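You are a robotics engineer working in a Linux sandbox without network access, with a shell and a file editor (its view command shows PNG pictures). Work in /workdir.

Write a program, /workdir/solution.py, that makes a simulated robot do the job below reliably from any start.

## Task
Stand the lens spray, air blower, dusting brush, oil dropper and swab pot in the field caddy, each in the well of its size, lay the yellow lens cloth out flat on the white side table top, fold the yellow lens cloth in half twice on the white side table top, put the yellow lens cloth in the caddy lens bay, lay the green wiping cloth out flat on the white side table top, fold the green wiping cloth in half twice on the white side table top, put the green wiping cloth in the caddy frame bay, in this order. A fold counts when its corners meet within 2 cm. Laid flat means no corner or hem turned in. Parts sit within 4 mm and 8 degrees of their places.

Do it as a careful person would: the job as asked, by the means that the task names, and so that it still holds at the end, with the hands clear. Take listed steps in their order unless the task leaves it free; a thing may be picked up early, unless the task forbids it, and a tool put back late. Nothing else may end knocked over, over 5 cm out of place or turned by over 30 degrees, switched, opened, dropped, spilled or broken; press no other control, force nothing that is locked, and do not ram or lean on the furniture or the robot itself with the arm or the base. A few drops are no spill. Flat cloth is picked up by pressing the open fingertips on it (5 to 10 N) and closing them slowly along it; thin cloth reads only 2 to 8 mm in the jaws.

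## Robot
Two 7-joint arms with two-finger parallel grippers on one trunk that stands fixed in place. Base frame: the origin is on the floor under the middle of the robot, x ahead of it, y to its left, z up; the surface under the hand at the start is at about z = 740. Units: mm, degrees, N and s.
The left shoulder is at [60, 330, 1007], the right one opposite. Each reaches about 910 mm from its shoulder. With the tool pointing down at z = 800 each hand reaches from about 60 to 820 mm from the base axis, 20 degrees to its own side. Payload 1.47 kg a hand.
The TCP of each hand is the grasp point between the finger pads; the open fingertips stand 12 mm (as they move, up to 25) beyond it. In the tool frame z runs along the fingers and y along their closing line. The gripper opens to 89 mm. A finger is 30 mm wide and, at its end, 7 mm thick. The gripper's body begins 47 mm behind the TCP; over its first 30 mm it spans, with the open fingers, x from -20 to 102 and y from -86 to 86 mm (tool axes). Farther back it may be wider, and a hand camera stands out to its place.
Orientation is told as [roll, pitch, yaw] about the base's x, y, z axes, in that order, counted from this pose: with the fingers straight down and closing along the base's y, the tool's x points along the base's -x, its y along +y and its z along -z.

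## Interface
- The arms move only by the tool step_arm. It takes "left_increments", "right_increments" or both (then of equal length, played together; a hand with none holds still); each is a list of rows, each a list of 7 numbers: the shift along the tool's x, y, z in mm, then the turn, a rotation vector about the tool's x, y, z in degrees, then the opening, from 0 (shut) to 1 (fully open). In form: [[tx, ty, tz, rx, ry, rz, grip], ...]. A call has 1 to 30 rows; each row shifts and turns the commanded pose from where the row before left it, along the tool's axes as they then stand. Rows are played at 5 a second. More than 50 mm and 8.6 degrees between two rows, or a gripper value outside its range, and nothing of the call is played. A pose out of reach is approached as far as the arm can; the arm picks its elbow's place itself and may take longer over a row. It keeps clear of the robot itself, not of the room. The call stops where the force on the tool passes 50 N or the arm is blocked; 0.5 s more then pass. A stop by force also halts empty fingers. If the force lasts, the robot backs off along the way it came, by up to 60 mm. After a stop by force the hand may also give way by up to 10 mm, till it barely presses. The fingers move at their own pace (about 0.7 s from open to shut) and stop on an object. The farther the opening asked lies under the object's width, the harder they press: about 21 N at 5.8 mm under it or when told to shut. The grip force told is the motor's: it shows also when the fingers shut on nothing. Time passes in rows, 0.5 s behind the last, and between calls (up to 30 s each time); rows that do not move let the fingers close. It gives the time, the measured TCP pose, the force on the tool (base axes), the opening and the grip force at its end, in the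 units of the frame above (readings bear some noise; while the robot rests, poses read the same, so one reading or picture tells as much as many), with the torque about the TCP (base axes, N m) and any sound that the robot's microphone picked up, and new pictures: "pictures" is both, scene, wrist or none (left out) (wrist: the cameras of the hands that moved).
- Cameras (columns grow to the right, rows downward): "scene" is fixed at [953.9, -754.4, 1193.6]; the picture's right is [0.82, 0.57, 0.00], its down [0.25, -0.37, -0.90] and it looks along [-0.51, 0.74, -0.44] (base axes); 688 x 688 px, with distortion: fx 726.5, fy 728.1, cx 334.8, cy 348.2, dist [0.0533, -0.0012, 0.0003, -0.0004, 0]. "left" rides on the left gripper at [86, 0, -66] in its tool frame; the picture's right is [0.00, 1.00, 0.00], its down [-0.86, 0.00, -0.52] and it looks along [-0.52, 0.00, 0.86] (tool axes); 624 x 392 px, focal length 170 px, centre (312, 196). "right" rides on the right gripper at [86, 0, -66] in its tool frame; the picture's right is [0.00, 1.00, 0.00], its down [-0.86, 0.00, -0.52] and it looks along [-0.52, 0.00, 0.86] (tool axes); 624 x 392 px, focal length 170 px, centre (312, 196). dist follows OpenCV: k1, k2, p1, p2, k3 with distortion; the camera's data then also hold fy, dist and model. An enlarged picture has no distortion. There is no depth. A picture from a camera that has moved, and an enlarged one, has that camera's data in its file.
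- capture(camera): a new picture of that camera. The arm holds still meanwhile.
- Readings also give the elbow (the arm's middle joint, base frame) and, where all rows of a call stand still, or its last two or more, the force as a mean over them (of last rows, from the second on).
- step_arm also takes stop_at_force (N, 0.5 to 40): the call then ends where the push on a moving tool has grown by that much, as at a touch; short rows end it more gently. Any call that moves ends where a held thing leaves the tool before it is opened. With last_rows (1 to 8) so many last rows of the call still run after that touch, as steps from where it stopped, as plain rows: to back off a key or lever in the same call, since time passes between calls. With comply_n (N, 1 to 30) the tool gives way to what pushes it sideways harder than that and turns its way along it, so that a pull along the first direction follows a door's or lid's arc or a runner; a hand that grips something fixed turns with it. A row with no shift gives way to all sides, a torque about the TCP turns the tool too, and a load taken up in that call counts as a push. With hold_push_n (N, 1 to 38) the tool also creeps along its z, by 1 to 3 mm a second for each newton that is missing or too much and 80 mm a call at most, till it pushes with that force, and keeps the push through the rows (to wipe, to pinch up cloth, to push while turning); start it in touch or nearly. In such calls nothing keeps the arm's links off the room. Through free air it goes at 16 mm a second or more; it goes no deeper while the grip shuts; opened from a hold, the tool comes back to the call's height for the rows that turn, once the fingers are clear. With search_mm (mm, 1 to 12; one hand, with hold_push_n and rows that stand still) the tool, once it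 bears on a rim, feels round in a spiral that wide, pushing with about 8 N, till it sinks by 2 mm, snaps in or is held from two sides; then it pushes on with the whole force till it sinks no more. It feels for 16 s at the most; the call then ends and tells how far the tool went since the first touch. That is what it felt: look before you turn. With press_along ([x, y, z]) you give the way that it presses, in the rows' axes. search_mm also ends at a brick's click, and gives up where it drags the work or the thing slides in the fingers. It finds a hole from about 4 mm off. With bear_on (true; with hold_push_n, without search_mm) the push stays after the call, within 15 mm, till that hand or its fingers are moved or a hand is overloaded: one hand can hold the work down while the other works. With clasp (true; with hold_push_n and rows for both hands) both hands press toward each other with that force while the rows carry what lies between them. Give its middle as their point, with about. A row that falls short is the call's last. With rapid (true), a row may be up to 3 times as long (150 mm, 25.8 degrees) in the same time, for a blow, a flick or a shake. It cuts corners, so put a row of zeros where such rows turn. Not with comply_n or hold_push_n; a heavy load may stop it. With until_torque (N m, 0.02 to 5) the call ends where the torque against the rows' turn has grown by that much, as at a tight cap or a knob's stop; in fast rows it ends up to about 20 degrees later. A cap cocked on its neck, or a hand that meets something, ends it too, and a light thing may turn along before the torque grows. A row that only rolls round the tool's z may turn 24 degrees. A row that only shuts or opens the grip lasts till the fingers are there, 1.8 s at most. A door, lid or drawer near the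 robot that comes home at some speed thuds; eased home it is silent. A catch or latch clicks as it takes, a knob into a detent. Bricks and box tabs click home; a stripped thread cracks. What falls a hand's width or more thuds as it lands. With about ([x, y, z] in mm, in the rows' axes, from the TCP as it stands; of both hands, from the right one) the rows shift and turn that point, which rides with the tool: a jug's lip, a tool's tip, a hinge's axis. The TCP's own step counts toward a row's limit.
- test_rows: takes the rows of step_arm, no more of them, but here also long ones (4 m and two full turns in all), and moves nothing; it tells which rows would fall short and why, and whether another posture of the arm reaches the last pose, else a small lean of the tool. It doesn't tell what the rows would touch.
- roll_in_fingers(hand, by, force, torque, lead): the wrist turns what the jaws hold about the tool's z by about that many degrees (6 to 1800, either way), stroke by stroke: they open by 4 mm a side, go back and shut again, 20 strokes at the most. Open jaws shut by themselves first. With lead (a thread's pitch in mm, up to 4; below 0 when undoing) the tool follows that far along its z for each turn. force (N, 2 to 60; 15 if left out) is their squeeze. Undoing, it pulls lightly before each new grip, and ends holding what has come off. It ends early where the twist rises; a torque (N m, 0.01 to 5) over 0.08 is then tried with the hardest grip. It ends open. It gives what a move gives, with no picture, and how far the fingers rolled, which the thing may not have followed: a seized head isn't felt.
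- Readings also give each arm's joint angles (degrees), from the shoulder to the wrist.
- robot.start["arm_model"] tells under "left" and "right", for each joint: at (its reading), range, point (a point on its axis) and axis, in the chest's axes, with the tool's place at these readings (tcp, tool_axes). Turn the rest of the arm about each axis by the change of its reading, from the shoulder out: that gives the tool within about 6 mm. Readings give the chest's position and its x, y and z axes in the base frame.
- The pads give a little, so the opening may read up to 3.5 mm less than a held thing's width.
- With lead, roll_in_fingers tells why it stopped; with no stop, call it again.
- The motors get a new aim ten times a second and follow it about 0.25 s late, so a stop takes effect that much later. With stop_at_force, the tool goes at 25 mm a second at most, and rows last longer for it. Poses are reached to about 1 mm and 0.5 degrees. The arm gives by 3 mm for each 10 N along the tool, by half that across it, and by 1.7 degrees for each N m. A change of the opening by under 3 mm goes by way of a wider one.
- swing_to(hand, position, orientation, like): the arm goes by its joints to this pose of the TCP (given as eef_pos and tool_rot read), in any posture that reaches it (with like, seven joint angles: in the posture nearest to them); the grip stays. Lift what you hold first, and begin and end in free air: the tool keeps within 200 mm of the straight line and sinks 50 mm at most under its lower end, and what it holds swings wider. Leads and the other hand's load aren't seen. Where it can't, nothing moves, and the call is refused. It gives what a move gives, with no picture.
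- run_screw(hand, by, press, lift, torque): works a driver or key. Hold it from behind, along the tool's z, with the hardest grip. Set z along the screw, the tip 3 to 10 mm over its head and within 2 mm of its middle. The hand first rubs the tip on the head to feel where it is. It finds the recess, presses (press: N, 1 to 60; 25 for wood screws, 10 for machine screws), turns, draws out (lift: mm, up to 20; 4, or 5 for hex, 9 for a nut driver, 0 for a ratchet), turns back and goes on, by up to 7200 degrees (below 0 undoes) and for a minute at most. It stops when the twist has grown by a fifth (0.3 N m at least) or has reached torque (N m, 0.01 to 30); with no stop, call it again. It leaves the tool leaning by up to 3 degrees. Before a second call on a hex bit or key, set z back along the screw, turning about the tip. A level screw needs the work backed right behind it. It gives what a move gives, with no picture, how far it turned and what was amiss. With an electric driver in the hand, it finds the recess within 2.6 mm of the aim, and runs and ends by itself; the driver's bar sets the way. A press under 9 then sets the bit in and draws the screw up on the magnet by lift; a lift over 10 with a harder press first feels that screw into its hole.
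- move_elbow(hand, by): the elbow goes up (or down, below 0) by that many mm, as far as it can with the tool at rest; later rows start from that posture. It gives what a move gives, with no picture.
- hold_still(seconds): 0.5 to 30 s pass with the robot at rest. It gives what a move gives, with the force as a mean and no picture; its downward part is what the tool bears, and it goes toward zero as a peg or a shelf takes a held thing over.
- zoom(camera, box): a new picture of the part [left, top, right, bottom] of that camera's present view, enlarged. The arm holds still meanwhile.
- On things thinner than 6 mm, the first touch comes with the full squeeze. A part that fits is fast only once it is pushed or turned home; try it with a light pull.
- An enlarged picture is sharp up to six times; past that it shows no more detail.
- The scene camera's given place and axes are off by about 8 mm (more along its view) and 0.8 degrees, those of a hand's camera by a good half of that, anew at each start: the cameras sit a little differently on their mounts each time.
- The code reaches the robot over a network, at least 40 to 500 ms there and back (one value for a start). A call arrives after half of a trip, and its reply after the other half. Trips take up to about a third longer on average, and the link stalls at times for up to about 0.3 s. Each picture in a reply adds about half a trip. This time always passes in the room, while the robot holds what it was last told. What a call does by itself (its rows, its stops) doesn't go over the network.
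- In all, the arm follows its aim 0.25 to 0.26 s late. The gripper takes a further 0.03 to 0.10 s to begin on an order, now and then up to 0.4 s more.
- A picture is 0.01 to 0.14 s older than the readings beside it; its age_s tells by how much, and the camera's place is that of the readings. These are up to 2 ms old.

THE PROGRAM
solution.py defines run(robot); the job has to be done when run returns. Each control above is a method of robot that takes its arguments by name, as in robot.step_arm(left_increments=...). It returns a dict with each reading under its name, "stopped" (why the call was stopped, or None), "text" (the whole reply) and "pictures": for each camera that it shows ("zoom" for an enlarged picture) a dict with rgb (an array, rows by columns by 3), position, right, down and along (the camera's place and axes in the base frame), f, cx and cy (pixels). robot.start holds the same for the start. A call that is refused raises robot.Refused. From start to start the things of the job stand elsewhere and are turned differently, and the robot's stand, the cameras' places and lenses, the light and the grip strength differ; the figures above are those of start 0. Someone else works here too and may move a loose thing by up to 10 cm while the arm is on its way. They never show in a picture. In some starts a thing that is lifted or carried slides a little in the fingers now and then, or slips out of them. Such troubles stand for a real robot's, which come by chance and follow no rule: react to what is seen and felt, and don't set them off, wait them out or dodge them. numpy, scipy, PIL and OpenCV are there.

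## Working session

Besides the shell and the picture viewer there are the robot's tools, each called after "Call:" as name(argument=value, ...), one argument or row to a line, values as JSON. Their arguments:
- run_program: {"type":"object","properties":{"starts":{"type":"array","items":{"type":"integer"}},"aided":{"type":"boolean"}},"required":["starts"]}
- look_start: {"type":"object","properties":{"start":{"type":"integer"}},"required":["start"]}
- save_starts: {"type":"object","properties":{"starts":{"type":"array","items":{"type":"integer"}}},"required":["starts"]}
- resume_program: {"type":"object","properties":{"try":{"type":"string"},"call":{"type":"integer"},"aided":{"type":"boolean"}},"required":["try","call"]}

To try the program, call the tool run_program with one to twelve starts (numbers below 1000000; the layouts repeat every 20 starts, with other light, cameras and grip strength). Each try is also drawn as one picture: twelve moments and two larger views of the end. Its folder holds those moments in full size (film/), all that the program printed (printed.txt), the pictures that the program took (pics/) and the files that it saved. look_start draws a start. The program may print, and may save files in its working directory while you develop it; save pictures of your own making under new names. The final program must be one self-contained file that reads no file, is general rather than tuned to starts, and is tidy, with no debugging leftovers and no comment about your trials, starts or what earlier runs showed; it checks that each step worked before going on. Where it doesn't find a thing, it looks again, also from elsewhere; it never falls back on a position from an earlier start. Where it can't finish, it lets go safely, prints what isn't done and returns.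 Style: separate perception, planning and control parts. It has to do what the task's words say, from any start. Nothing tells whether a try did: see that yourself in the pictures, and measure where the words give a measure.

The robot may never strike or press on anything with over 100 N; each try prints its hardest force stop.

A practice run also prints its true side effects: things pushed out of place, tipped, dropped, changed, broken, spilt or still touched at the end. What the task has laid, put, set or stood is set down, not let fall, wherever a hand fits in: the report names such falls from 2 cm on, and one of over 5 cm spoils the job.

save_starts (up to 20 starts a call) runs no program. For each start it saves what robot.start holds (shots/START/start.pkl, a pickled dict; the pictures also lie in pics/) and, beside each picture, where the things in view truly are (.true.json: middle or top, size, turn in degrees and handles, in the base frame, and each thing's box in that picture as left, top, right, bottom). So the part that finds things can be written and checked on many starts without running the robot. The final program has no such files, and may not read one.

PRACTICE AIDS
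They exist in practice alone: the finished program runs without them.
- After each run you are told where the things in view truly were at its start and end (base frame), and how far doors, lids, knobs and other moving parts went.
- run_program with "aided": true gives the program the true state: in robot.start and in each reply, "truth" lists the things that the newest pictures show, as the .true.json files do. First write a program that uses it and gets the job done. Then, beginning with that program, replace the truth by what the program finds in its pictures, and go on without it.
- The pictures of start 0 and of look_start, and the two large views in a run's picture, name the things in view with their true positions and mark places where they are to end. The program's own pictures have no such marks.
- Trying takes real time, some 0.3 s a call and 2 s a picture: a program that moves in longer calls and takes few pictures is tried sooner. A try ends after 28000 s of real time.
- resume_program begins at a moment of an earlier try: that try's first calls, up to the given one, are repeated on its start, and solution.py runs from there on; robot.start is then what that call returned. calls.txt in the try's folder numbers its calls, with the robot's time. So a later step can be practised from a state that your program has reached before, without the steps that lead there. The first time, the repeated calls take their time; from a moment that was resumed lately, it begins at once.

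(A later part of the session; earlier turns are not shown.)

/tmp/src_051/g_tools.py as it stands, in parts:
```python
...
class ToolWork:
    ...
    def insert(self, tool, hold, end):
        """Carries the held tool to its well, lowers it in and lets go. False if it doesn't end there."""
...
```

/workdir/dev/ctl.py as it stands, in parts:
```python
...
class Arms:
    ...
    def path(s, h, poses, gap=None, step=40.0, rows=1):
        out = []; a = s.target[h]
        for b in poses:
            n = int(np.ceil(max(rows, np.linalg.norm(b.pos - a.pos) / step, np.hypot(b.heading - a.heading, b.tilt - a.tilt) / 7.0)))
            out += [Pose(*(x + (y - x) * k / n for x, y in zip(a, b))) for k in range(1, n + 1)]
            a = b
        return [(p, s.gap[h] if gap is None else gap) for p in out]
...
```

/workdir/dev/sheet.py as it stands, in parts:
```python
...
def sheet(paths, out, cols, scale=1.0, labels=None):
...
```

Call:
resume_program(
  try="051_start145",
  call=138,
  aided=true,
)

```text
start 145: the program ran to its end; ended at 389 s after 60 calls; force stops 0; side effects: none; picture: runs/056_start145/film.png
truly, at the start (base frame, mm): dusting brush middle [407.0, 149.0, 785.0], turned 146.0 degrees; lens spray middle [452.0, 12.0, 790.0], turned 65.0 degrees; oil dropper middle [306.0, -46.0, 772.0], turned -72.0 degrees; air blower middle [540.0, 40.0, 799.0], turned -49.0 degrees; swab pot middle [361.0, 44.0, 780.0], turned 62.0 degrees; yellow lens cloth middle [417.0, 313.0, 755.0], its own corners [[340.0, 347.0, 741.0], [391.0, 320.0, 741.0], [497.0, 216.0, 741.0], [355.0, 314.0, 760.0]], 27% lying open; white side table top top [560.0, 99.0, 740.0], turned -90.0 degrees; caddy lens bay top [394.0, -177.0, 744.0], turned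 -90.0 degrees; green wiping cloth middle [564.0, 323.0, 757.0], its own corners [[598.0, 371.0, 741.0], [621.0, 303.0, 742.0], [605.0, 306.0, 780.0], [471.0, 348.0, 741.0]], 26% lying open; caddy frame bay top [559.0, -177.0, 744.0], turned -90.0 degrees; field caddy middle [538.0, -177.0, 757.0], turned -90.0 degrees; stub aerial middle [495.0, -349.0, 795.0], turned -90.0 degrees; green key cap middle [333.0, -365.0, 775.0], turned -90.0 degrees
truly, at the end (base frame, mm): dusting brush middle [666.0, -118.0, 789.0], turned 90.0 degrees; lens spray middle [666.0, -177.0, 793.0], turned 74.0 degrees; oil dropper middle [665.0, -238.0, 776.0], turned -141.0 degrees; air blower middle [730.0, -135.0, 803.0], turned -71.0 degrees; swab pot middle [730.0, -221.0, 784.0], turned 6.0 degrees; yellow lens cloth middle [338.0, -159.0, 759.0], its own corners [[331.0, -55.0, 747.0], [437.0, -226.0, 744.0], [433.0, -235.0, 762.0], [319.0, -116.0, 744.0]], 34% lying open; white side table top top [560.0, 99.0, 740.0], turned -90.0 degrees; caddy lens bay top [394.0, -177.0, 744.0], turned -90.0 degrees; green wiping cloth middle [564.0, 322.0, 757.0], its own corners [[598.0, 371.0, 741.0], [621.0, 303.0, 742.0], [605.0, 305.0, 780.0], [471.0, 348.0, 741.0]], 26% lying open; caddy frame bay top [559.0, -177.0, 744.0], turned -90.0 degrees; green key cap middle [333.0, -365.0, 775.0], turned -90.0 degrees; stub aerial middle [495.0, -349.0, 795.0], turned -90.0 degrees; red key cap middle [333.0, -415.0, 775.0], turned -90.0 degrees; round cell middle [383.0, -415.0, 781.0], turned -90.0 degrees; field caddy middle [538.0, -177.0, 757.0], turned -90.0 degrees; round cell middle [435.0, -415.0, 781.0], turned -90.0 degrees
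truly, parts that move: bench scale tare button slides from 0 (shut) to 2 (open) mm: -0 at the start, -0 to -0 on the way, -0 at the end
4]   pinched ((2.00 [518.7,35.6,764.7]))
[51 t374 r193]   release ((2.00 [443.0,-228.9,775.1]))
  [54] > taken
[54 t377 r201]   unpatted 
[58 t387 r215]   untwist [-0.9,-47.5,31.6,156.2,22.4,58.7,13.1]
[60 t389 r217] SEEN yellow 20897 [140.1,227.1] [28.0,10.3,44.1,23.1] open 0.34 top 792.0 [[331,-55,747],[437,-226,744],[433,-235,762],[319,-116,744]] 
[60 t389 r217] inbay False
[60 t389 r217] END
```

Call:
resume_program(
  try="051_start148",
  call=181,
  aided=true,
)

```text
start 148: the program ran to its end; ended at 463 s after 48 calls; force stops 0; side effects: none; picture: runs/057_start148/film.png
truly, at the start (base frame, mm): dusting brush middle [279.0, -21.0, 785.0], turned -9.0 degrees; lens spray middle [399.0, 25.0, 790.0], turned -123.0 degrees; oil dropper middle [564.0, 3.0, 772.0], turned 16.0 degrees; air blower middle [466.0, -20.0, 799.0], turned 77.0 degrees; swab pot middle [322.0, 143.0, 780.0], turned 116.0 degrees; yellow lens cloth middle [367.0, 313.0, 755.0], its own corners [[290.0, 347.0, 741.0], [341.0, 320.0, 741.0], [447.0, 216.0, 741.0], [305.0, 314.0, 760.0]], 27% lying open; white side table top top [510.0, 99.0, 740.0], turned -90.0 degrees; caddy lens bay top [344.0, -177.0, 744.0], turned -90.0 degrees; green wiping cloth middle [514.0, 323.0, 757.0], its own corners [[548.0, 371.0, 741.0], [571.0, 303.0, 742.0], [555.0, 306.0, 780.0], [421.0, 348.0, 741.0]], 26% lying open; caddy frame bay top [509.0, -177.0, 744.0], turned -90.0 degrees; field caddy middle [488.0, -177.0, 757.0], turned -90.0 degrees; stub aerial middle [445.0, -349.0, 795.0], turned -90.0 degrees; stub aerial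 middle [445.0, -393.0, 795.0], turned -90.0 degrees; green key cap middle [283.0, -365.0, 775.0], turned -90.0 degrees; bench scale middle [595.0, -385.0, 769.0], turned -90.0 degrees; round cell middle [385.0, -415.0, 781.0], turned -90.0 degrees
truly, at the end (base frame, mm): dusting brush middle [617.0, -117.0, 789.0], turned -32.0 degrees; lens spray middle [615.0, -176.0, 793.0], turned -153.0 degrees; oil dropper middle [616.0, -236.0, 776.0], turned -8.0 degrees; air blower middle [681.0, -135.0, 803.0], turned 58.0 degrees; swab pot middle [681.0, -220.0, 784.0], turned 49.0 degrees; yellow lens cloth middle [288.0, -155.0, 754.0], its own corners [[243.0, -123.0, 741.0], [390.0, -232.0, 747.0], [385.0, -231.0, 745.0], [260.0, -108.0, 740.0]], 34% lying open; white side table top top [510.0, 99.0, 740.0], turned -90.0 degrees; caddy lens bay top [344.0, -177.0, 744.0], turned -90.0 degrees; green wiping cloth middle [514.0, 323.0, 757.0], its own corners [[548.0, 371.0, 741.0], [571.0, 303.0, 742.0], [555.0, 305.0, 780.0], [421.0, 348.0, 741.0]], 26% lying open; caddy frame bay top [509.0, -177.0, 744.0], turned -90.0 degrees; green key cap middle [283.0, -365.0, 775.0], turned -90.0 degrees; red key cap middle [283.0, -415.0, 775.0], turned -90.0 degrees; round cell middle [333.0, -415.0, 781.0], turned -90.0 degrees; stub aerial middle [445.0, -349.0, 795.0], turned -90.0 degrees; field caddy middle [488.0, -177.0, 757.0], turned -90.0 degrees; cell holder middle [365.0, -415.0, 771.0], turned -90.0 degrees
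truly, parts that move: bench scale tare button slides from 0 (shut) to 2 (open) mm: -0 at the start, -0 to -0 on the way, -0 at the end
4.0,-229.2,774.7]))
  [39] > taken
[39 t448 r197]   unpatted PAIRS 23
[43 t458 r210]   untwist [2.3,-60.4,33.3,160.5,26.8,67.6,14.2]
[46 t462 r213]   untwist [42.0,-56.6,9.9,163.4,0.9,66.1,47.5]
[48 t462 r215] SEEN yellow 22064 [140.4,197.8] [24.6,0.0,5.7,19.9] open 0.34 top 784.0 [[243,-123,741],[390,-232,747],[385,-231,745],[260,-108,740]] PAIRS 23
[48 t462 r215] inbay False
[48 t462 r215] END
```

Call:
resume_program(
  try="051_start151",
  call=124,
  aided=true,
)

```text
start 151: the program ran to its end; ended at 384 s after 51 calls; force stops 0; side effects: none; picture: runs/058_start151/film.png
truly, at the start (base frame, mm): dusting brush middle [529.0, -36.0, 785.0], turned -104.0 degrees; lens spray middle [318.0, 3.0, 790.0], turned 138.0 degrees; oil dropper middle [349.0, 77.0, 772.0], turned 167.0 degrees; air blower middle [405.0, 59.0, 799.0], turned 167.0 degrees; swab pot middle [626.0, 116.0, 780.0], turned -82.0 degrees; yellow lens cloth middle [417.0, 313.0, 755.0], its own corners [[340.0, 347.0, 741.0], [391.0, 320.0, 741.0], [497.0, 216.0, 741.0], [355.0, 313.0, 760.0]], 27% lying open; white side table top top [560.0, 98.0, 740.0], turned -90.0 degrees; caddy lens bay top [394.0, -177.0, 744.0], turned -90.0 degrees; green wiping cloth middle [565.0, 322.0, 757.0], its own corners [[598.0, 371.0, 741.0], [621.0, 303.0, 742.0], [605.0, 305.0, 780.0], [471.0, 347.0, 741.0]], 26% lying open; caddy frame bay top [559.0, -177.0, 744.0], turned -90.0 degrees; field caddy middle [538.0, -177.0, 757.0], turned -90.0 degrees; stub aerial middle [495.0, -349.0, 795.0], turned -90.0 degrees; stub aerial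 middle [495.0, -393.0, 795.0], turned -90.0 degrees; bench scale middle [645.0, -385.0, 769.0], turned -90.0 degrees
truly, at the end (base frame, mm): dusting brush middle [666.0, -117.0, 789.0], turned -112.0 degrees; lens spray middle [666.0, -176.0, 793.0], turned 101.0 degrees; oil dropper middle [667.0, -237.0, 776.0], turned 120.0 degrees; air blower middle [730.0, -135.0, 803.0], turned 164.0 degrees; swab pot middle [730.0, -220.0, 784.0], turned -126.0 degrees; yellow lens cloth middle [389.0, -152.0, 761.0], its own corners [[270.0, -116.0, 742.0], [434.0, -217.0, 745.0], [448.0, -238.0, 744.0], [439.0, -247.0, 745.0]], 30% lying open; white side table top top [560.0, 98.0, 740.0], turned -90.0 degrees; caddy lens bay top [394.0, -177.0, 744.0], turned -90.0 degrees; green wiping cloth middle [565.0, 322.0, 757.0], its own corners [[598.0, 371.0, 741.0], [621.0, 303.0, 742.0], [605.0, 305.0, 780.0], [471.0, 347.0, 741.0]], 26% lying open; caddy frame bay top [559.0, -177.0, 744.0], turned -90.0 degrees; green key cap middle [333.0, -365.0, 775.0], turned -90.0 degrees; field caddy middle [538.0, -177.0, 757.0], turned -90.0 degrees; stub aerial middle [495.0, -349.0, 795.0], turned -90.0 degrees; red key cap middle [333.0, -415.0, 775.0], turned -90.0 degrees; round cell middle [383.0, -415.0, 781.0], turned -90.0 degrees; round cell middle [435.0, -415.0, 781.0], turned -90.0 degrees
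truly, parts that move: bench scale tare button slides from 0 (shut) to 2 (open) mm: -0 at the start, -0 to -0 on the way, -0 at the end
r141]   pinched ((2.80 [544.0,46.1,764.7]))
[40 t362 r174]   release ((2.50 [442.7,-230.7,774.1]))
  [43] > taken
[43 t370 r194]   unpatted 
[47 t380 r209]   untwist [1.9,-46.7,29.2,156.3,19.6,58.3,15.2]
[51 t384 r212] SEEN yellow 20823 [125.7,224.0] [0.0,2.9,27.6,20.9] open 0.3 top 798.0 [[270,-116,742],[434,-217,745],[448,-238,744],[439,-247,745]] 
[51 t384 r212] inbay False
[51 t384 r212] END
```

```bash
cd /workdir; for r in 056 057 058; do cut -c1-220 runs/${r}_*/printed.txt | grep -v "^ *$"; done; cat dev/sheet.py dev/last.py; ls runs/056*/pics
```

```text
[2 t279 r2] SEEN yellow 31686 [128.2,255.1] [1.5,0.0,2.4,3.3] open 0.48 top 758.0 [[430,207,741],[426,-44,741],[421,-48,747],[432,190,758]] PAIRS 24
[9 t299 r37]   pinched ((2.80 [540.0,77.1,766.2]))
  [12] > taken
[12 t306 r62] hang sp 56/60 open 0.12 top 931.0 [[564,-128,769],[546,-147,766],[548,-156,763],[551,-100,784]]
[23 t315 r102]   release ((2.80 [532.0,164.9,772.3]))
[29 t324 r119]   untwist [34.0,-52.1,-21.3,153.6,-24.1,63.7,27.1]
[31 t326 r121] SEEN yellow 16563 [126.3,156.3] [10.5,10.1,14.7,25.1] open 0.26 top 776.0 [[554,40,741],[526,34,741],[517,27,743],[537,94,741]] SP 70/70
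[31 t326 r121]   tip ([519.8,36.8,762.4] 77.06 0.00 0.00) [533.5,48.8,741.5]
[36 t339 r134]   release ((22.60 [519.9,35.3,765.2]))
  [39] > taken
[39 t342 r138]   unpatted SP 67/68
[44 t351 r148] SEEN yellow 16326 [126.2,150.5] [9.2,0.0,16.6,25.9] open 0.26 top 775.0 [[542,42,741],[517,32,741],[518,26,747],[533,94,741]] SP 70/70
[44 t351 r148]   tip ([518.8,34.8,765.5] 75.26 0.00 0.00) [527.5,48.5,742.5]
[49 t365 r164]   pinched ((2.00 [518.7,35.6,764.7]))
[51 t374 r193]   release ((2.00 [443.0,-228.9,775.1]))
  [54] > taken
[54 t377 r201]   unpatted 
[58 t387 r215]   untwist [-0.9,-47.5,31.6,156.2,22.4,58.7,13.1]
[60 t389 r217] SEEN yellow 20897 [140.1,227.1] [28.0,10.3,44.1,23.1] open 0.34 top 792.0 [[331,-55,747],[437,-226,744],[433,-235,762],[319,-116,744]] 
[60 t389 r217] inbay False
[60 t389 r217] END
[2 t351 r2] SEEN yellow 31508 [127.5,254.9] [3.9,1.0,0.0,5.2] open 0.5 top 751.0 [[432,201,741],[426,-44,746],[427,-50,741],[436,201,741]] PAIRS 8
[9 t368 r33]   pinched ((3.00 [543.9,75.5,766.0]))
[11 t379 r77]   release ((3.00 [480.7,164.9,769.7]))
[14 t390 r98]   untwist [38.7,-53.2,-24.4,153.1,-27.3,65.1,30.2]
[16 t392 r99] SEEN yellow 14620 [128.0,139.2] [6.3,14.4,35.7,15.0] open 0.23 top 777.0 [[489,63,741],[474,37,744],[501,39,741],[500,53,741]] SP 31/31
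[16 t392 r99]   tip ([482.0,46.6,762.4] 76.83 0.00 0.00) [491.0,48.0,741.8]
[21 t405 r113]   release ((22.90 [481.5,46.0,765.3]))
  [24] > taken
[24 t408 r117]   unpatted SP 25/25
[29 t416 r127] SEEN yellow 14406 [126.1,139.7] [6.4,14.8,35.7,15.8] open 0.23 top 776.0 [[490,63,741],[476,38,742],[497,39,742],[498,53,741]] SP 29/29
[29 t416 r127]   tip ([482.9,47.7,765.5] 75.10 0.00 0.00) [490.2,48.2,741.5]
[34 t431 r147]   pinched ((1.80 [481.8,46.6,764.8]))
[36 t441 r177]   release ((1.80 [394.0,-229.2,774.7]))
  [39] > taken
[39 t448 r197]   unpatted PAIRS 23
[43 t458 r210]   untwist [2.3,-60.4,33.3,160.5,26.8,67.6,14.2]
[46 t462 r213]   untwist [42.0,-56.6,9.9,163.4,0.9,66.1,47.5]
[48 t462 r215] SEEN yellow 22064 [140.4,197.8] [24.6,0.0,5.7,19.9] open 0.34 top 784.0 [[243,-123,741],[390,-232,747],[385,-231,745],[260,-108,740]] PAIRS 23
[48 t462 r215] inbay False
[48 t462 r215] END
[2 t266 r3] SEEN yellow 31613 [128.5,255.7] [3.5,2.8,0.0,1.8] open 0.49 top 755.0 [[426,206,744],[428,199,741],[425,-51,741],[427,-39,742]] PAIRS 12
[9 t285 r34]   pinched ((2.90 [538.0,78.6,766.3]))
[12 t297 r74]   release ((2.90 [532.5,164.0,772.5]))
[18 t308 r88]   untwist [34.9,-53.0,-21.8,154.0,-24.9,64.0,27.7]
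[20 t310 r90] SEEN yellow 15876 [130.2,142.6] [8.3,15.7,17.7,16.5] open 0.25 top 781.0 [[547,62,740],[554,48,741],[563,36,741],[538,37,741]] SP 31/31
[20 t310 r90]   tip ([549.7,46.1,762.4] 94.53 0.00 0.00) [550.5,45.8,740.8]
[25 t325 r107]   release ((22.90 [549.8,46.3,765.2]))
  [28] > taken
[28 t328 r113]   unpatted SP 28/28
[33 t338 r123] SEEN yellow 15851 [127.5,143.8] [7.5,11.1,16.0,16.9] open 0.25 top 776.0 [[542,61,741],[551,47,741],[555,36,741],[535,37,741]] SP 28/28
[33 t338 r123]   tip ([544.0,46.8,765.5] 91.76 0.00 0.00) [545.8,45.2,741.0]
[38 t353 r141]   pinched ((2.80 [544.0,46.1,764.7]))
[40 t362 r174]   release ((2.50 [442.7,-230.7,774.1]))
  [43] > taken
[43 t370 r194]   unpatted 
[47 t380 r209]   untwist [1.9,-46.7,29.2,156.3,19.6,58.3,15.2]
[51 t384 r212] SEEN yellow 20823 [125.7,224.0] [0.0,2.9,27.6,20.9] open 0.3 top 798.0 [[270,-116,742],[434,-217,745],[448,-238,744],[439,-247,745]] 
[51 t384 r212] inbay False
[51 t384 r212] END
import sys, numpy as np
from PIL import Image, ImageDraw
def sheet(paths, out, cols, scale=1.0, labels=None):
    ims=[Image.open(p).convert('RGB') if isinstance(p,str) else Image.fromarray(p) for p in paths]
    ims=[i.resize((int(i.width*scale),int(i.height*scale)),Image.LANCZOS) for i in ims]
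    w=max(i.width for i in ims);h=max(i.height for i in ims)
    rows=(len(ims)+cols-1)//cols
    S=Image.new('RGB',(w*cols,h*rows))
    d=ImageDraw.Draw(S)
    for k,i in enumerate(ims):
        S.paste(i,((k%cols)*w,(k//cols)*h))
        d.text(((k%cols)*w+3,(k//cols)*h+3),str(labels[k] if labels else k),fill=(255,0,255))
    S.save(out)
import sys,glob,os; sys.path.insert(0,'/workdir/dev')
from sheet import sheet
n=int(sys.argv[1]); f=[x for r in sys.argv[2:] for x in sorted(glob.glob(f'/workdir/runs/{r}*/pics/*zoom.png'))[-n:]]
sheet(f,'/workdir/viz/s0.png',4,.55,labels=[x.split('/')[3][:3]+' '+os.path.basename(x)[:3] for x in f])
169_zoom.json
169_zoom.png
171_zoom.json
171_zoom.png
182_right.json
182_right.png
183_zoom.json
183_zoom.png
185_zoom.json
185_zoom.png
187_zoom.json
187_zoom.png
189_zoom.json
189_zoom.png
191_zoom.json
191_zoom.png
193_zoom.json
193_zoom.png
202_zoom.json
202_zoom.png
211_right.json
211_right.png
216_zoom.json
216_zoom.png
228_right.json
228_right.png
234_zoom.json
234_zoom.png
```

```bash
cd /workdir; python3 - <<'E'
import sys,glob,os; sys.path.insert(0,'dev')
from sheet import sheet
f=sorted(glob.glob('runs/056*/pics/*zoom.png'))+sorted(glob.glob('runs/057*/pics/*zoom.png'))[1:3]+sorted(glob.glob('runs/058*/pics/*zoom.png'))[1:3]
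sheet(f,'viz/s0.png',4,.55,labels=[x.split('/')[1][:3]+' '+os.path.basename(x)[:3] for x in f])
E
```

```text
(no output)
```

View /workdir/viz/s0.png

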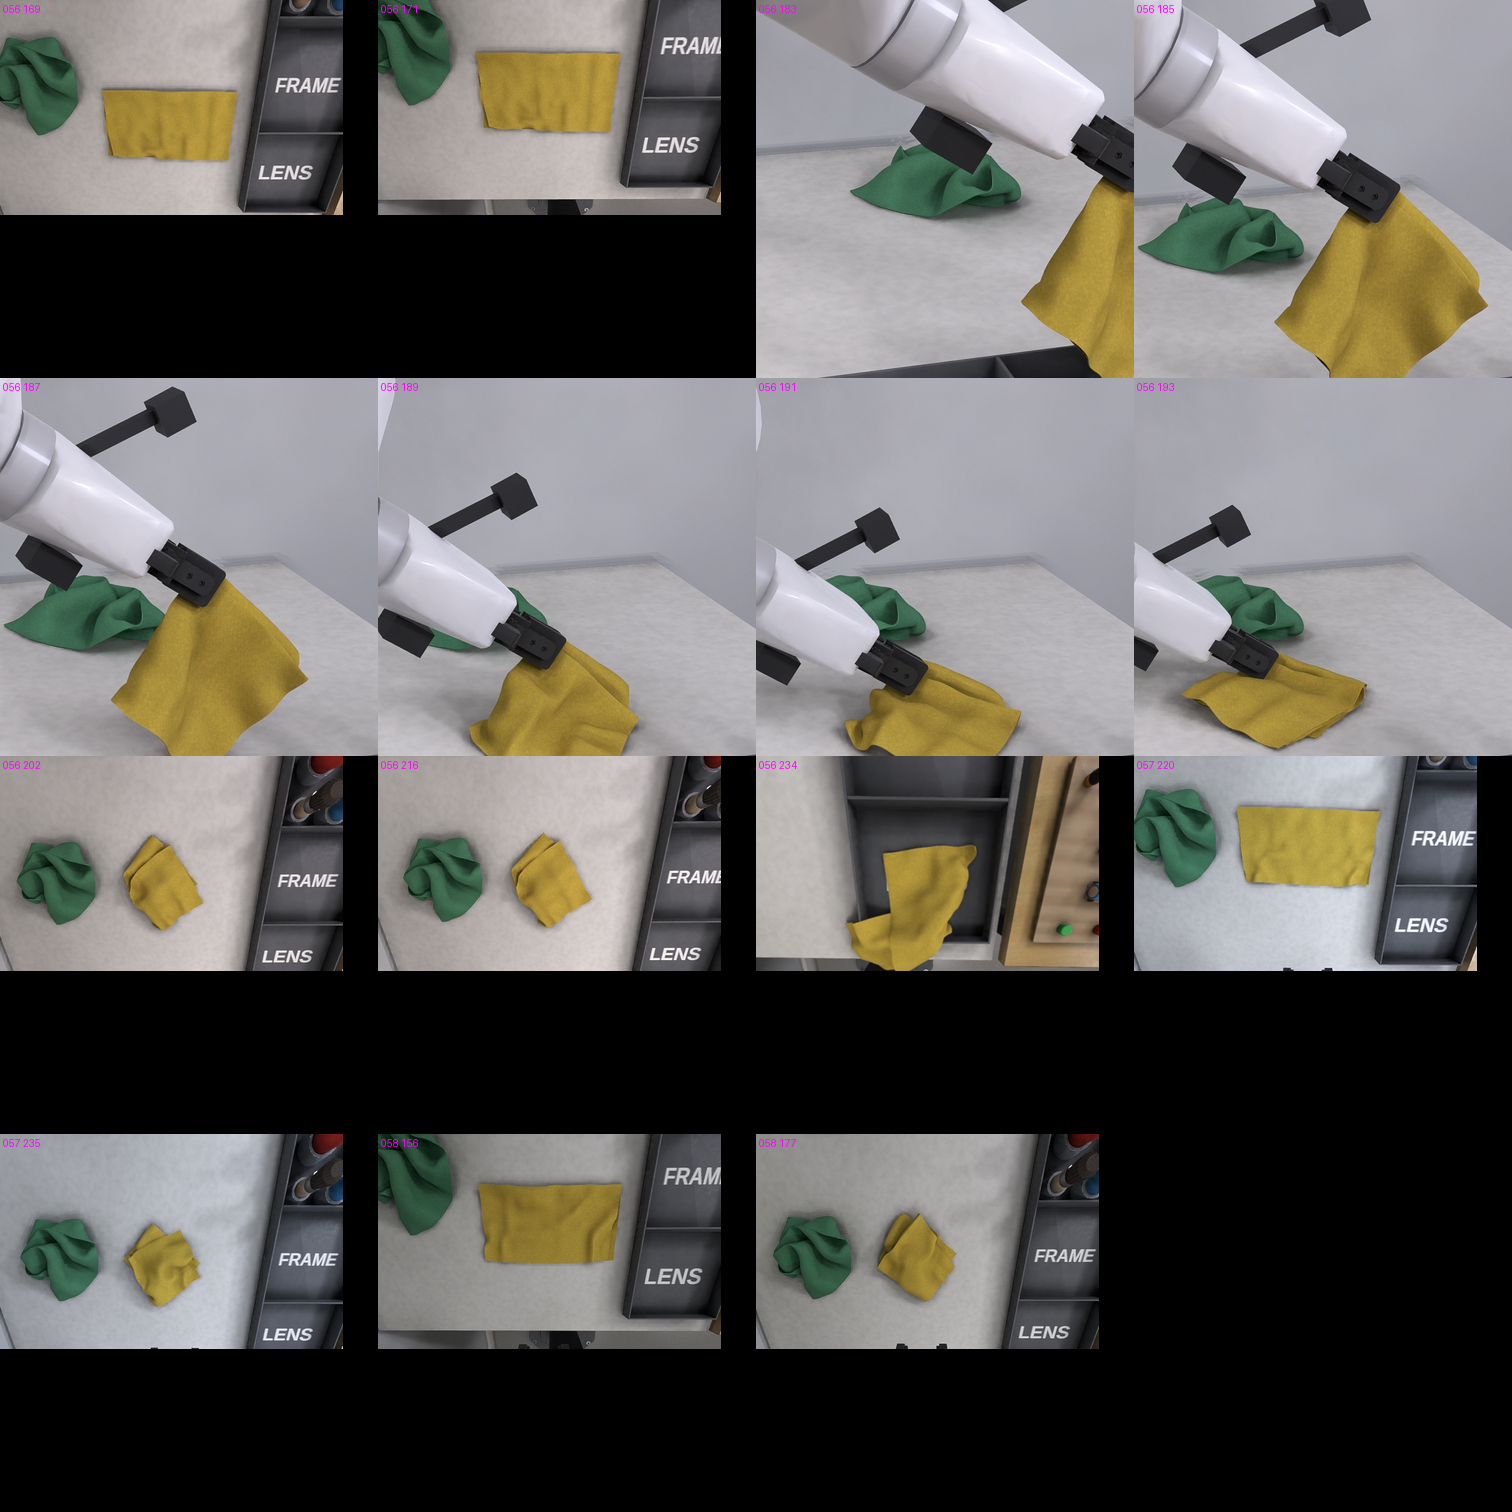

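```bash
cd /workdir; grep -H "SP \|PAIRS" runs/051*/printed.txt | sed 's/runs.051_start//; s/.printed.txt//; s/SEEN//' | cut -c1-190; ls runs | tr '\n' ' '; sed -n 1,188p dev/cl2.py | grep -n "^def \|^    def "
```

```text
140:[185 t372 r612]  yellow 31578 [128.0,255.0] [3.2,0.0,0.0,5.9] open 0.51 top 753.0 [[429,202,744],[428,-45,741],[425,-45,741],[433,200,751]] PAIRS 8
140:[198 t409 r699]  yellow 16626 [131.5,133.4] [6.3,3.7,7.1,8.8] open 0.27 top 757.0 [[523,103,749],[519,99,749],[514,98,744],[514,97,754]] SP 11/12
140:[206 t431 r722]  yellow 16061 [129.6,129.8] [4.2,4.0,3.7,5.4] open 0.26 top 760.0 [[521,100,746],[519,99,744],[515,99,744],[521,93,755]] SP 8/14
140:[218 t466 r819]  yellow 14472 [125.9,139.5] [16.8,0.0,6.7,4.0] open 0.22 top 781.0 [[493,-228,763],[488,-226,761],[483,-229,756],[485,-223,772]] SP 10/17
141:[187 t376 r681]  yellow 26870 [121.5,254.6] [4.9,15.2,21.9,5.3] open 0.43 top 785.0 [[674,1,741],[663,-38,754],[574,148,785],[539,123,746]] PAIRS 58
143:[142 t302 r402]  yellow 31541 [128.0,256.2] [6.5,0.0,0.0,1.8] open 0.49 top 757.0 [[480,201,745],[485,197,741],[478,-53,741],[476,-44,742]] PAIRS 9
143:[155 t340 r480]  yellow 17935 [147.8,153.2] [11.7,21.0,16.4,32.5] open 0.29 top 772.0 [[494,108,747],[504,108,741],[550,108,743],[526,98,742]] SP 56/56
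143:[167 t366 r540]  yellow 30540 [129.8,251.0] [12.6,2.9,0.0,5.6] open 0.48 top 763.0 [[627,-70,741],[638,-53,763],[469,100,741],[489,107,744]] PAIRS 30
143:[181 t397 r628]  yellow 29158 [125.6,250.4] [3.9,6.8,11.8,13.8] open 0.46 top 763.0 [[531,-47,741],[549,-50,749],[550,186,741],[555,173,743]] PAIRS 20
145:[138 t277 r387]  yellow 31372 [127.4,255.0] [0.0,1.1,2.1,2.7] open 0.48 top 758.0 [[430,207,741],[426,-44,741],[421,-48,747],[432,190,758]] PAIRS 24
145:[152 t312 r454]  yellow 15763 [128.7,130.1] [9.6,3.5,7.6,9.8] open 0.25 top 768.0 [[503,105,741],[489,99,741],[517,58,741],[489,98,757]] SP 50/51
145:[160 t339 r492]  yellow 15598 [128.7,129.4] [7.8,3.5,6.3,9.4] open 0.25 top 767.0 [[499,103,741],[492,100,741],[518,57,741],[487,96,755]] SP 50/52
145:[172 t380 r599]  yellow 14358 [124.3,143.3] [8.7,1.7,18.5,8.4] open 0.21 top 784.0 [[458,-226,755],[441,-224,745],[417,-202,745],[456,-214,753]] SP 48/49
146:[173 t395 r604]  yellow 20815 [120.6,240.9] [20.0,18.0,28.6,8.9] open 0.33 top 787.0 [[535,13,749],[464,217,745],[465,206,743],[578,10,747]] PAIRS 43
147:[197 t383 r657]  yellow 31596 [132.9,256.0] [12.9,2.9,0.0,1.8] open 0.49 top 756.0 [[431,-43,741],[432,-48,744],[416,185,749],[442,204,741]] PAIRS 33
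147:[211 t416 r726]  yellow 16949 [127.8,153.3] [8.4,25.9,16.8,11.7] open 0.27 top 778.0 [[495,90,744],[503,92,742],[472,104,750],[510,95,741]] SP 39/40
147:[227 t447 r817]  yellow 16056 [123.2,150.9] [7.0,26.2,20.2,19.7] open 0.26 top 780.0 [[546,-27,742],[546,12,742],[534,-49,748],[532,-14,741]] SP 62/62
148:[181 t349 r626]  yellow 31296 [127.4,254.3] [6.2,0.0,0.0,6.9] open 0.5 top 751.0 [[432,201,741],[426,-44,746],[427,-50,741],[436,201,741]] PAIRS 8
148:[195 t382 r701]  yellow 16748 [128.6,139.4] [5.2,7.6,6.9,11.7] open 0.27 top 764.0 [[493,102,746],[509,77,740],[511,100,741],[507,99,741]] SP 30/30
148:[203 t403 r726]  yellow 16170 [129.1,130.6] [3.5,5.5,5.9,4.0] open 0.27 top 757.0 [[491,97,745],[501,77,740],[502,98,741],[500,98,741]] SP 22/23
148:[216 t445 r847]  yellow 14136 [122.6,154.0] [34.1,5.4,15.1,3.4] open 0.21 top 784.0 [[396,-224,753],[377,-209,748],[392,-232,755],[390,-235,765]] SP 29/34
148:[230 t466 r885]  yellow 14003 [122.7,152.9] [32.8,4.9,14.7,3.1] open 0.21 top 784.0 [[396,-224,753],[377,-209,748],[392,-232,755],[390,-235,765]] SP 29/34
150:[182 t369 r602]  yellow 31289 [127.7,253.3] [8.3,2.1,2.1,8.8] open 0.48 top 757.0 [[433,247,748],[432,5,741],[426,7,741],[428,243,748]] PAIRS 6
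150:[195 t409 r686]  yellow 16652 [132.2,132.9] [4.7,4.3,7.0,13.5] open 0.27 top 756.0 [[515,154,747],[513,155,741],[502,154,741],[499,155,745]] SP 16/16
150:[203 t429 r711]  yellow 15919 [129.1,130.3] [5.2,4.2,3.4,1.7] open 0.26 top 761.0 [[511,150,751],[512,151,743],[507,151,741],[511,149,759]] SP 5/19
150:[216 t463 r798]  yellow 15113 [130.7,134.0] [2.1,13.3,0.0,3.4] open 0.22 top 776.0 [[395,-176,765],[392,-168,747],[394,-167,747],[392,-174,768]] SP 9/22
150:[234 t498 r900]  yellow 21069 [134.1,203.1] [4.9,16.8,35.3,0.0] open 0.33 top 773.0 [[557,115,750],[443,196,747],[463,196,753],[531,96,760]] PAIRS 34
150:[266 t557 r1038]  yellow 24694 [126.3,233.4] [10.2,0.0,23.5,7.7] open 0.39 top 773.0 [[497,2,743],[475,189,741],[470,187,741],[503,-27,755]] PAIRS 32
151:[124 t264 r338]  yellow 31303 [127.4,256.1] [4.0,1.8,2.9,2.8] open 0.49 top 755.0 [[426,206,744],[428,199,741],[425,-51,741],[427,-39,742]] PAIRS 12
151:[138 t300 r407]  yellow 16084 [132.3,139.3] [13.2,25.6,11.5,14.2] open 0.26 top 780.0 [[466,101,742],[484,100,742],[488,100,741],[467,76,741]] SP 32/32
151:[146 t323 r429]  yellow 15395 [130.8,131.5] [15.0,18.5,10.0,6.9] open 0.25 top 775.0 [[471,97,746],[474,98,746],[477,96,745],[458,73,741]] SP 30/30
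151:[239 t553 r960]  yellow 31167 [126.3,258.0] [10.8,4.6,0.0,2.3] open 0.48 top 756.0 [[430,195,741],[433,-45,745],[433,-49,744],[434,197,741]] PAIRS 4
151:[253 t588 r1032]  yellow 16893 [129.2,143.1] [9.7,14.1,4.9,11.1] open 0.27 top 777.0 [[487,101,747],[512,92,741],[509,100,743],[505,99,744]] SP 27/27
151:[261 t611 r1057]  yellow 16307 [129.1,133.6] [4.0,5.0,5.2,7.0] open 0.26 top 762.0 [[483,92,749],[498,90,741],[495,95,744],[492,94,747]] SP 15/17
151:[273 t652 r1149]  yellow 16306 [135.3,136.8] [5.8,0.0,6.8,2.4] open 0.25 top 777.0 [[440,-227,768],[433,-226,744],[438,-223,762],[437,-230,760]] SP 7/25
002_start0 003_start0 003_start1 003_start4 004_start5 005_start5 006_start5 007_start5 008_start5 009_start5 010_start5 011_start5 012_start5 013_start5 014_start5 015_start5 016_start5 017_start5 018_start5 019_start0 019_start1 019_start10 019_start11 019_start12 019_start2 019_start3 019_start4 019_start6 019_start7 019_start8 019_start9 020_start12 020_start13 020_start14 020_start15 020_start17 020_start18 020_start19 020_start3 021_start12 021_start13 021_start14 021_start15 021_start17 021_start18 021_start19 021_start3 022_start100 022_start101 022_start102 022_start104 022_start105 022_start106 022_start108 022_start110 022_start112 022_start114 022_start115 022_start118 023_start100 024_start100 025_start100 026_start100 027_start100 028_start100 029_start100 030_start100 031_start100 032_start100 033_start100 034_start100 035_start100 036_start100 037_start100 038_start100 039_start100 040_start100 041_start100 042_start100 043_start100 044_start100 045_start100 046_start100 047_start120 047_start121 047_start122 047_start124 047_start125 047_start126 047_start128 047_start130 047_start132 047_start134 047_start135 047_start138 048_start120 048_start121 048_start122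 048_start124 048_start125 048_start126 048_start128 048_start130 048_start132 048_start134 048_start135 048_start138 049_start124 050_start124 051_start140 051_start141 051_start142 051_start143 051_start144 051_start145 051_start146 051_start147 051_start148 051_start149 051_start150 051_start151 052_start149 053_start149 054_start149 055_start150 056_start145 057_start148 058_start151 3:def variant(n):
10:    def __init__(s,v,c,xy,half=280,z=742):
19:    def depth(s,p):
21:    def spot(s,tip,ang,gap,margin=9):
24:    def __repr__(s): return f'area {s.area} box {s.size.round()} hull {s.hull.astype(int).tolist()}'
25:def pinch2(b,grips,gap=26,push=7,n=5,drift=None):
31:def release2(b,hs,gap=26,drift=None,up=50):
34:def see(b,c,xy,tag=''):
37:def lay2(b,c,s,A,B,mid_y,x_near,x_far,L,gap=26,margin=9,zoom=True):
46:    def at(c,z,t): return {h:pose_at(np.array(c)+turned(t)@(P[h]-mid),z,wrap(H)+t) for h in HANDS}
55:def reach(h,p):
58:def lay3(b,c,s,A,B,mid_y,x_near,x_far,gap=26,margin=9,zoom=True,width=None,L=240):
67:    def at(c,z,t,w,tilt=0): return {h:pose_at(np.array(c)+turned(t)@unit(P[h]-mid)*w/2,z,H+t,tilt) for h in HANDS}
80:def true_pairs(b,c,s):
86:def assign(A,B):
93:def arc(h0,p0,p1,H,top,t0=0,t1=0,zend=772,n=12):
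100:def fold1(b,c,s,short=30,tilt=0,top=85,gap=26,margin=9,zend=774):
110:def fold2(b,c,s,short=30,tilt=0,top=85,gap=30,margin=12,across=False,zend=778,h='left',push=7):
120:def spread(b,c):
122:def drape1(b,c,s,gap=34,inset=14,xe=500,drag=50,zend=770):
127:    def at(d,z): return {h:pose_at(P[h]+f*d,z,HH[h]) for h in HANDS}
133:def drape2(b,c,s,gap=40,inset=16,tilt=45,push=8,way=-1,h='right',drag=50):
142:def drape2(b,c,s,gap=40,inset=16,tilt=45,push=8,h='right',end=(520,76),H2=90,way=0):
150:def apex(b,c,s):
153:def carry(b,c,s,B,gap=46,inner=30,push=3,tilt=0,h='right',H2=-137,endf=62,pat=False):
166:def offs(b,c,f,tag):
170:def grab_apex(b,c,s,gap=46,inner=30,H0=-90,h='right',z=770):
176:def grab2(b,c,s,phi=45,gap=40,inner=20,along=16,h='right',z=769,pin=1.,T=None,t0=0,pic=True):
182:def relay(b,c,T,name,h='right',step=40):
```

```bash
cd /workdir; for d in runs/01[4-9]* runs/02* runs/03* runs/04[0-7]*; do echo "$d: $(grep -a -o "RESULT [0-9/]*\|JOG [0-9/]*\|BAY [0-9/]*\|pinched sp [0-9/]*\|hang sp [0-9/]*" $d/printed.txt | tr '\n' ' ' | cut -c1-200)"; done | grep -v ": $"; ls runs/030*
```

```text
runs/027_start100: pinched sp 244/244 hang sp 44/44 RESULT 30/30 
runs/028_start100: hang sp 29/29 RESULT 23/23 
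runs/029_start100: hang sp 67/67 RESULT 67/67 
runs/030_start100: hang sp 70/82 RESULT 89/89 
runs/031_start100: hang sp 44/44 RESULT 17/17 
runs/032_start100: hang sp 40/41 RESULT 37/37 
runs/033_start100: hang sp 40/43 RESULT 48/48 
runs/034_start100: hang sp 40/42 RESULT 125/125 
runs/035_start100: hang sp 70/70 RESULT 46/46 
runs/036_start100: hang sp 40/41 RESULT 22/22 
runs/037_start100: hang sp 45/46 RESULT 60/60 
runs/038_start100: hang sp 26/26 RESULT 17/17 JOG 17/17 
runs/039_start100: hang sp 36/37 RESULT 24/24 JOG 24/24 
runs/040_start100: hang sp 42/42 RESULT 23/23 JOG 23/23 
runs/041_start100: hang sp 25/25 RESULT 16/16 JOG 12/12 pinched sp 15/15 hang sp 25/25 BAY 26/26 
runs/042_start100: hang sp 44/44 RESULT 13/14 JOG 11/16 pinched sp 11/18 hang sp 21/22 BAY 21/21 
runs/043_start100: pinched sp 15/21 hang sp 16/21 BAY 15/17 
runs/044_start100: pinched sp 4/12 hang sp 4/12 BAY 9/16 
runs/046_start100: hang sp 43/43 hang sp 28/28 hang sp 28/29 hang sp 28/29 hang sp 28/28 hang sp 28/28 
calls.txt
film
film.png
log.pkl
pics
printed.txt
solution.py
```

```bash
cd /workdir; grep -H -B12 "PAIRS" runs/051_start1{40,43,45,48,50,51}/printed.txt | grep "SEEN.*open 0.9" | sed 's/runs.051_start//; s/.printed.txt//; s/SEEN//' | cut -c1-190; sed -n 100,121p dev/cl2.py
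```

```text
140-[151 t302 r448]  yellow 58834 [249.7,251.9] [3.1,4.8,8.1,7.3] open 0.92 top 754.0 [[581,193,752],[575,-44,747],[349,-37,741],[358,195,741]] 
140-[172 t339 r527]  yellow 61004 [251.8,253.7] [9.6,3.0,1.9,1.6] open 0.95 top 752.0 [[651,194,749],[653,-41,749],[407,-54,741],[411,197,742]] 
143-[116 t241 r295]  yellow 58844 [248.9,250.4] [5.8,0.0,4.9,5.6] open 0.9 top 758.0 [[393,202,748],[626,191,741],[627,-57,741],[386,-40,741]] 
143-[129 t268 r340]  yellow 61252 [250.9,257.5] [5.7,0.0,4.6,2.0] open 0.95 top 751.0 [[414,219,745],[664,197,741],[658,-37,741],[410,-30,741]] 
145-[125 t243 r320]  yellow 59698 [249.3,252.7] [0.0,4.0,4.4,2.0] open 0.93 top 758.0 [[660,196,742],[651,-35,741],[401,-44,745],[420,196,758]] 
148-[169 t313 r544]  yellow 60240 [250.4,253.3] [5.5,6.1,4.8,7.6] open 0.94 top 752.0 [[322,191,741],[343,-49,744],[586,-42,741],[568,206,741]] 
150-[170 t318 r489]  yellow 60555 [249.0,254.0] [5.1,10.5,9.5,4.5] open 0.94 top 751.0 [[578,250,741],[580,13,741],[334,10,741],[334,244,741]] 
151-[112 t229 r272]  yellow 59639 [251.7,253.9] [8.2,1.1,5.5,1.3] open 0.93 top 756.0 [[342,199,744],[587,190,741],[580,-63,741],[348,-39,741]] 
151-[214 t492 r850]  yellow 59526 [250.9,251.6] [3.3,2.5,14.0,4.7] open 0.92 top 758.0 [[430,213,741],[412,-38,745],[658,-45,742],[657,190,744]] 
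151-[227 t521 r897]  yellow 60208 [249.6,251.4] [6.8,6.7,0.0,6.7] open 0.93 top 752.0 [[336,196,741],[338,-44,741],[583,-43,743],[577,197,746]] 
def fold1(b,c,s,short=30,tilt=0,top=85,gap=26,margin=9,zend=774):
    C=s.box[np.argsort(s.box[:,0])]; nearc=C[:2][np.argsort(-C[:2,1])]; far=C[2:][np.argsort(-C[2:,1])]
    ang=bearing(far[0]-far[1]); H=wrap(ang-90); drift={'left':-toward(ang),'right':toward(ang)}
    P={h:s.spot(far[i],ang,gap,margin) for i,h in enumerate(HANDS)}
    pinch2(b,{h:pose_at(P[h],0,H) for h in HANDS},gap=gap,drift=drift)
    span=length(far.mean(0)-nearc.mean(0)); u=toward(H)
    b.follow({h:arc(h,b.pose[h].pos[:2],b.pose[h].pos[:2]-u*(span-margin-short),H,top,0,tilt,zend) for h in HANDS},rest=1); show(b,'over'); st(b,c,'over')
    zoom_at(b,[*nearc[1]+[50,40],770],110)
    release2(b,HANDS,gap,drift); zoom_at(b,[*nearc[1]+[50,40],770],110)
    if tilt: b.follow({h:[pose_at(b.pose[h].pos,860,H,0)] for h in HANDS})
def fold2(b,c,s,short=30,tilt=0,top=85,gap=30,margin=12,across=False,zend=778,h='left',push=7):
    C=s.box[np.argsort(s.box[:,1])]; e0=C[2:].mean(0); e1=C[:2].mean(0); u=unit(e0-e1); H=bearing(u)
    ang=H if across else H+90
    P=e0-u*(margin+(gap/2+3.5 if across else 0)); Hh=near(h,P,ang-90) if across else H
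    pinch2(b,{h:pose_at(P,0,Hh)},gap=gap,push=push)
    b.follow({h:arc(h,P,e1+u*short,Hh,top,0,tilt,zend)},rest=1); show(b,'over',[h]); st(b,c,'over')
    zoom_at(b,[*e1+[0,50],770],110)
    release2(b,[h],gap); zoom_at(b,[*e1+[0,50],770],110)
    if tilt: b.go(h,pose_at(b.pose[h].pos,860,Hh,0))

def spread(b,c):
    C=oc(b,c)[:,:2]; return [int(length(C[i]-C[j])) for i,j in itertools.combinations(range(4),2)]
```

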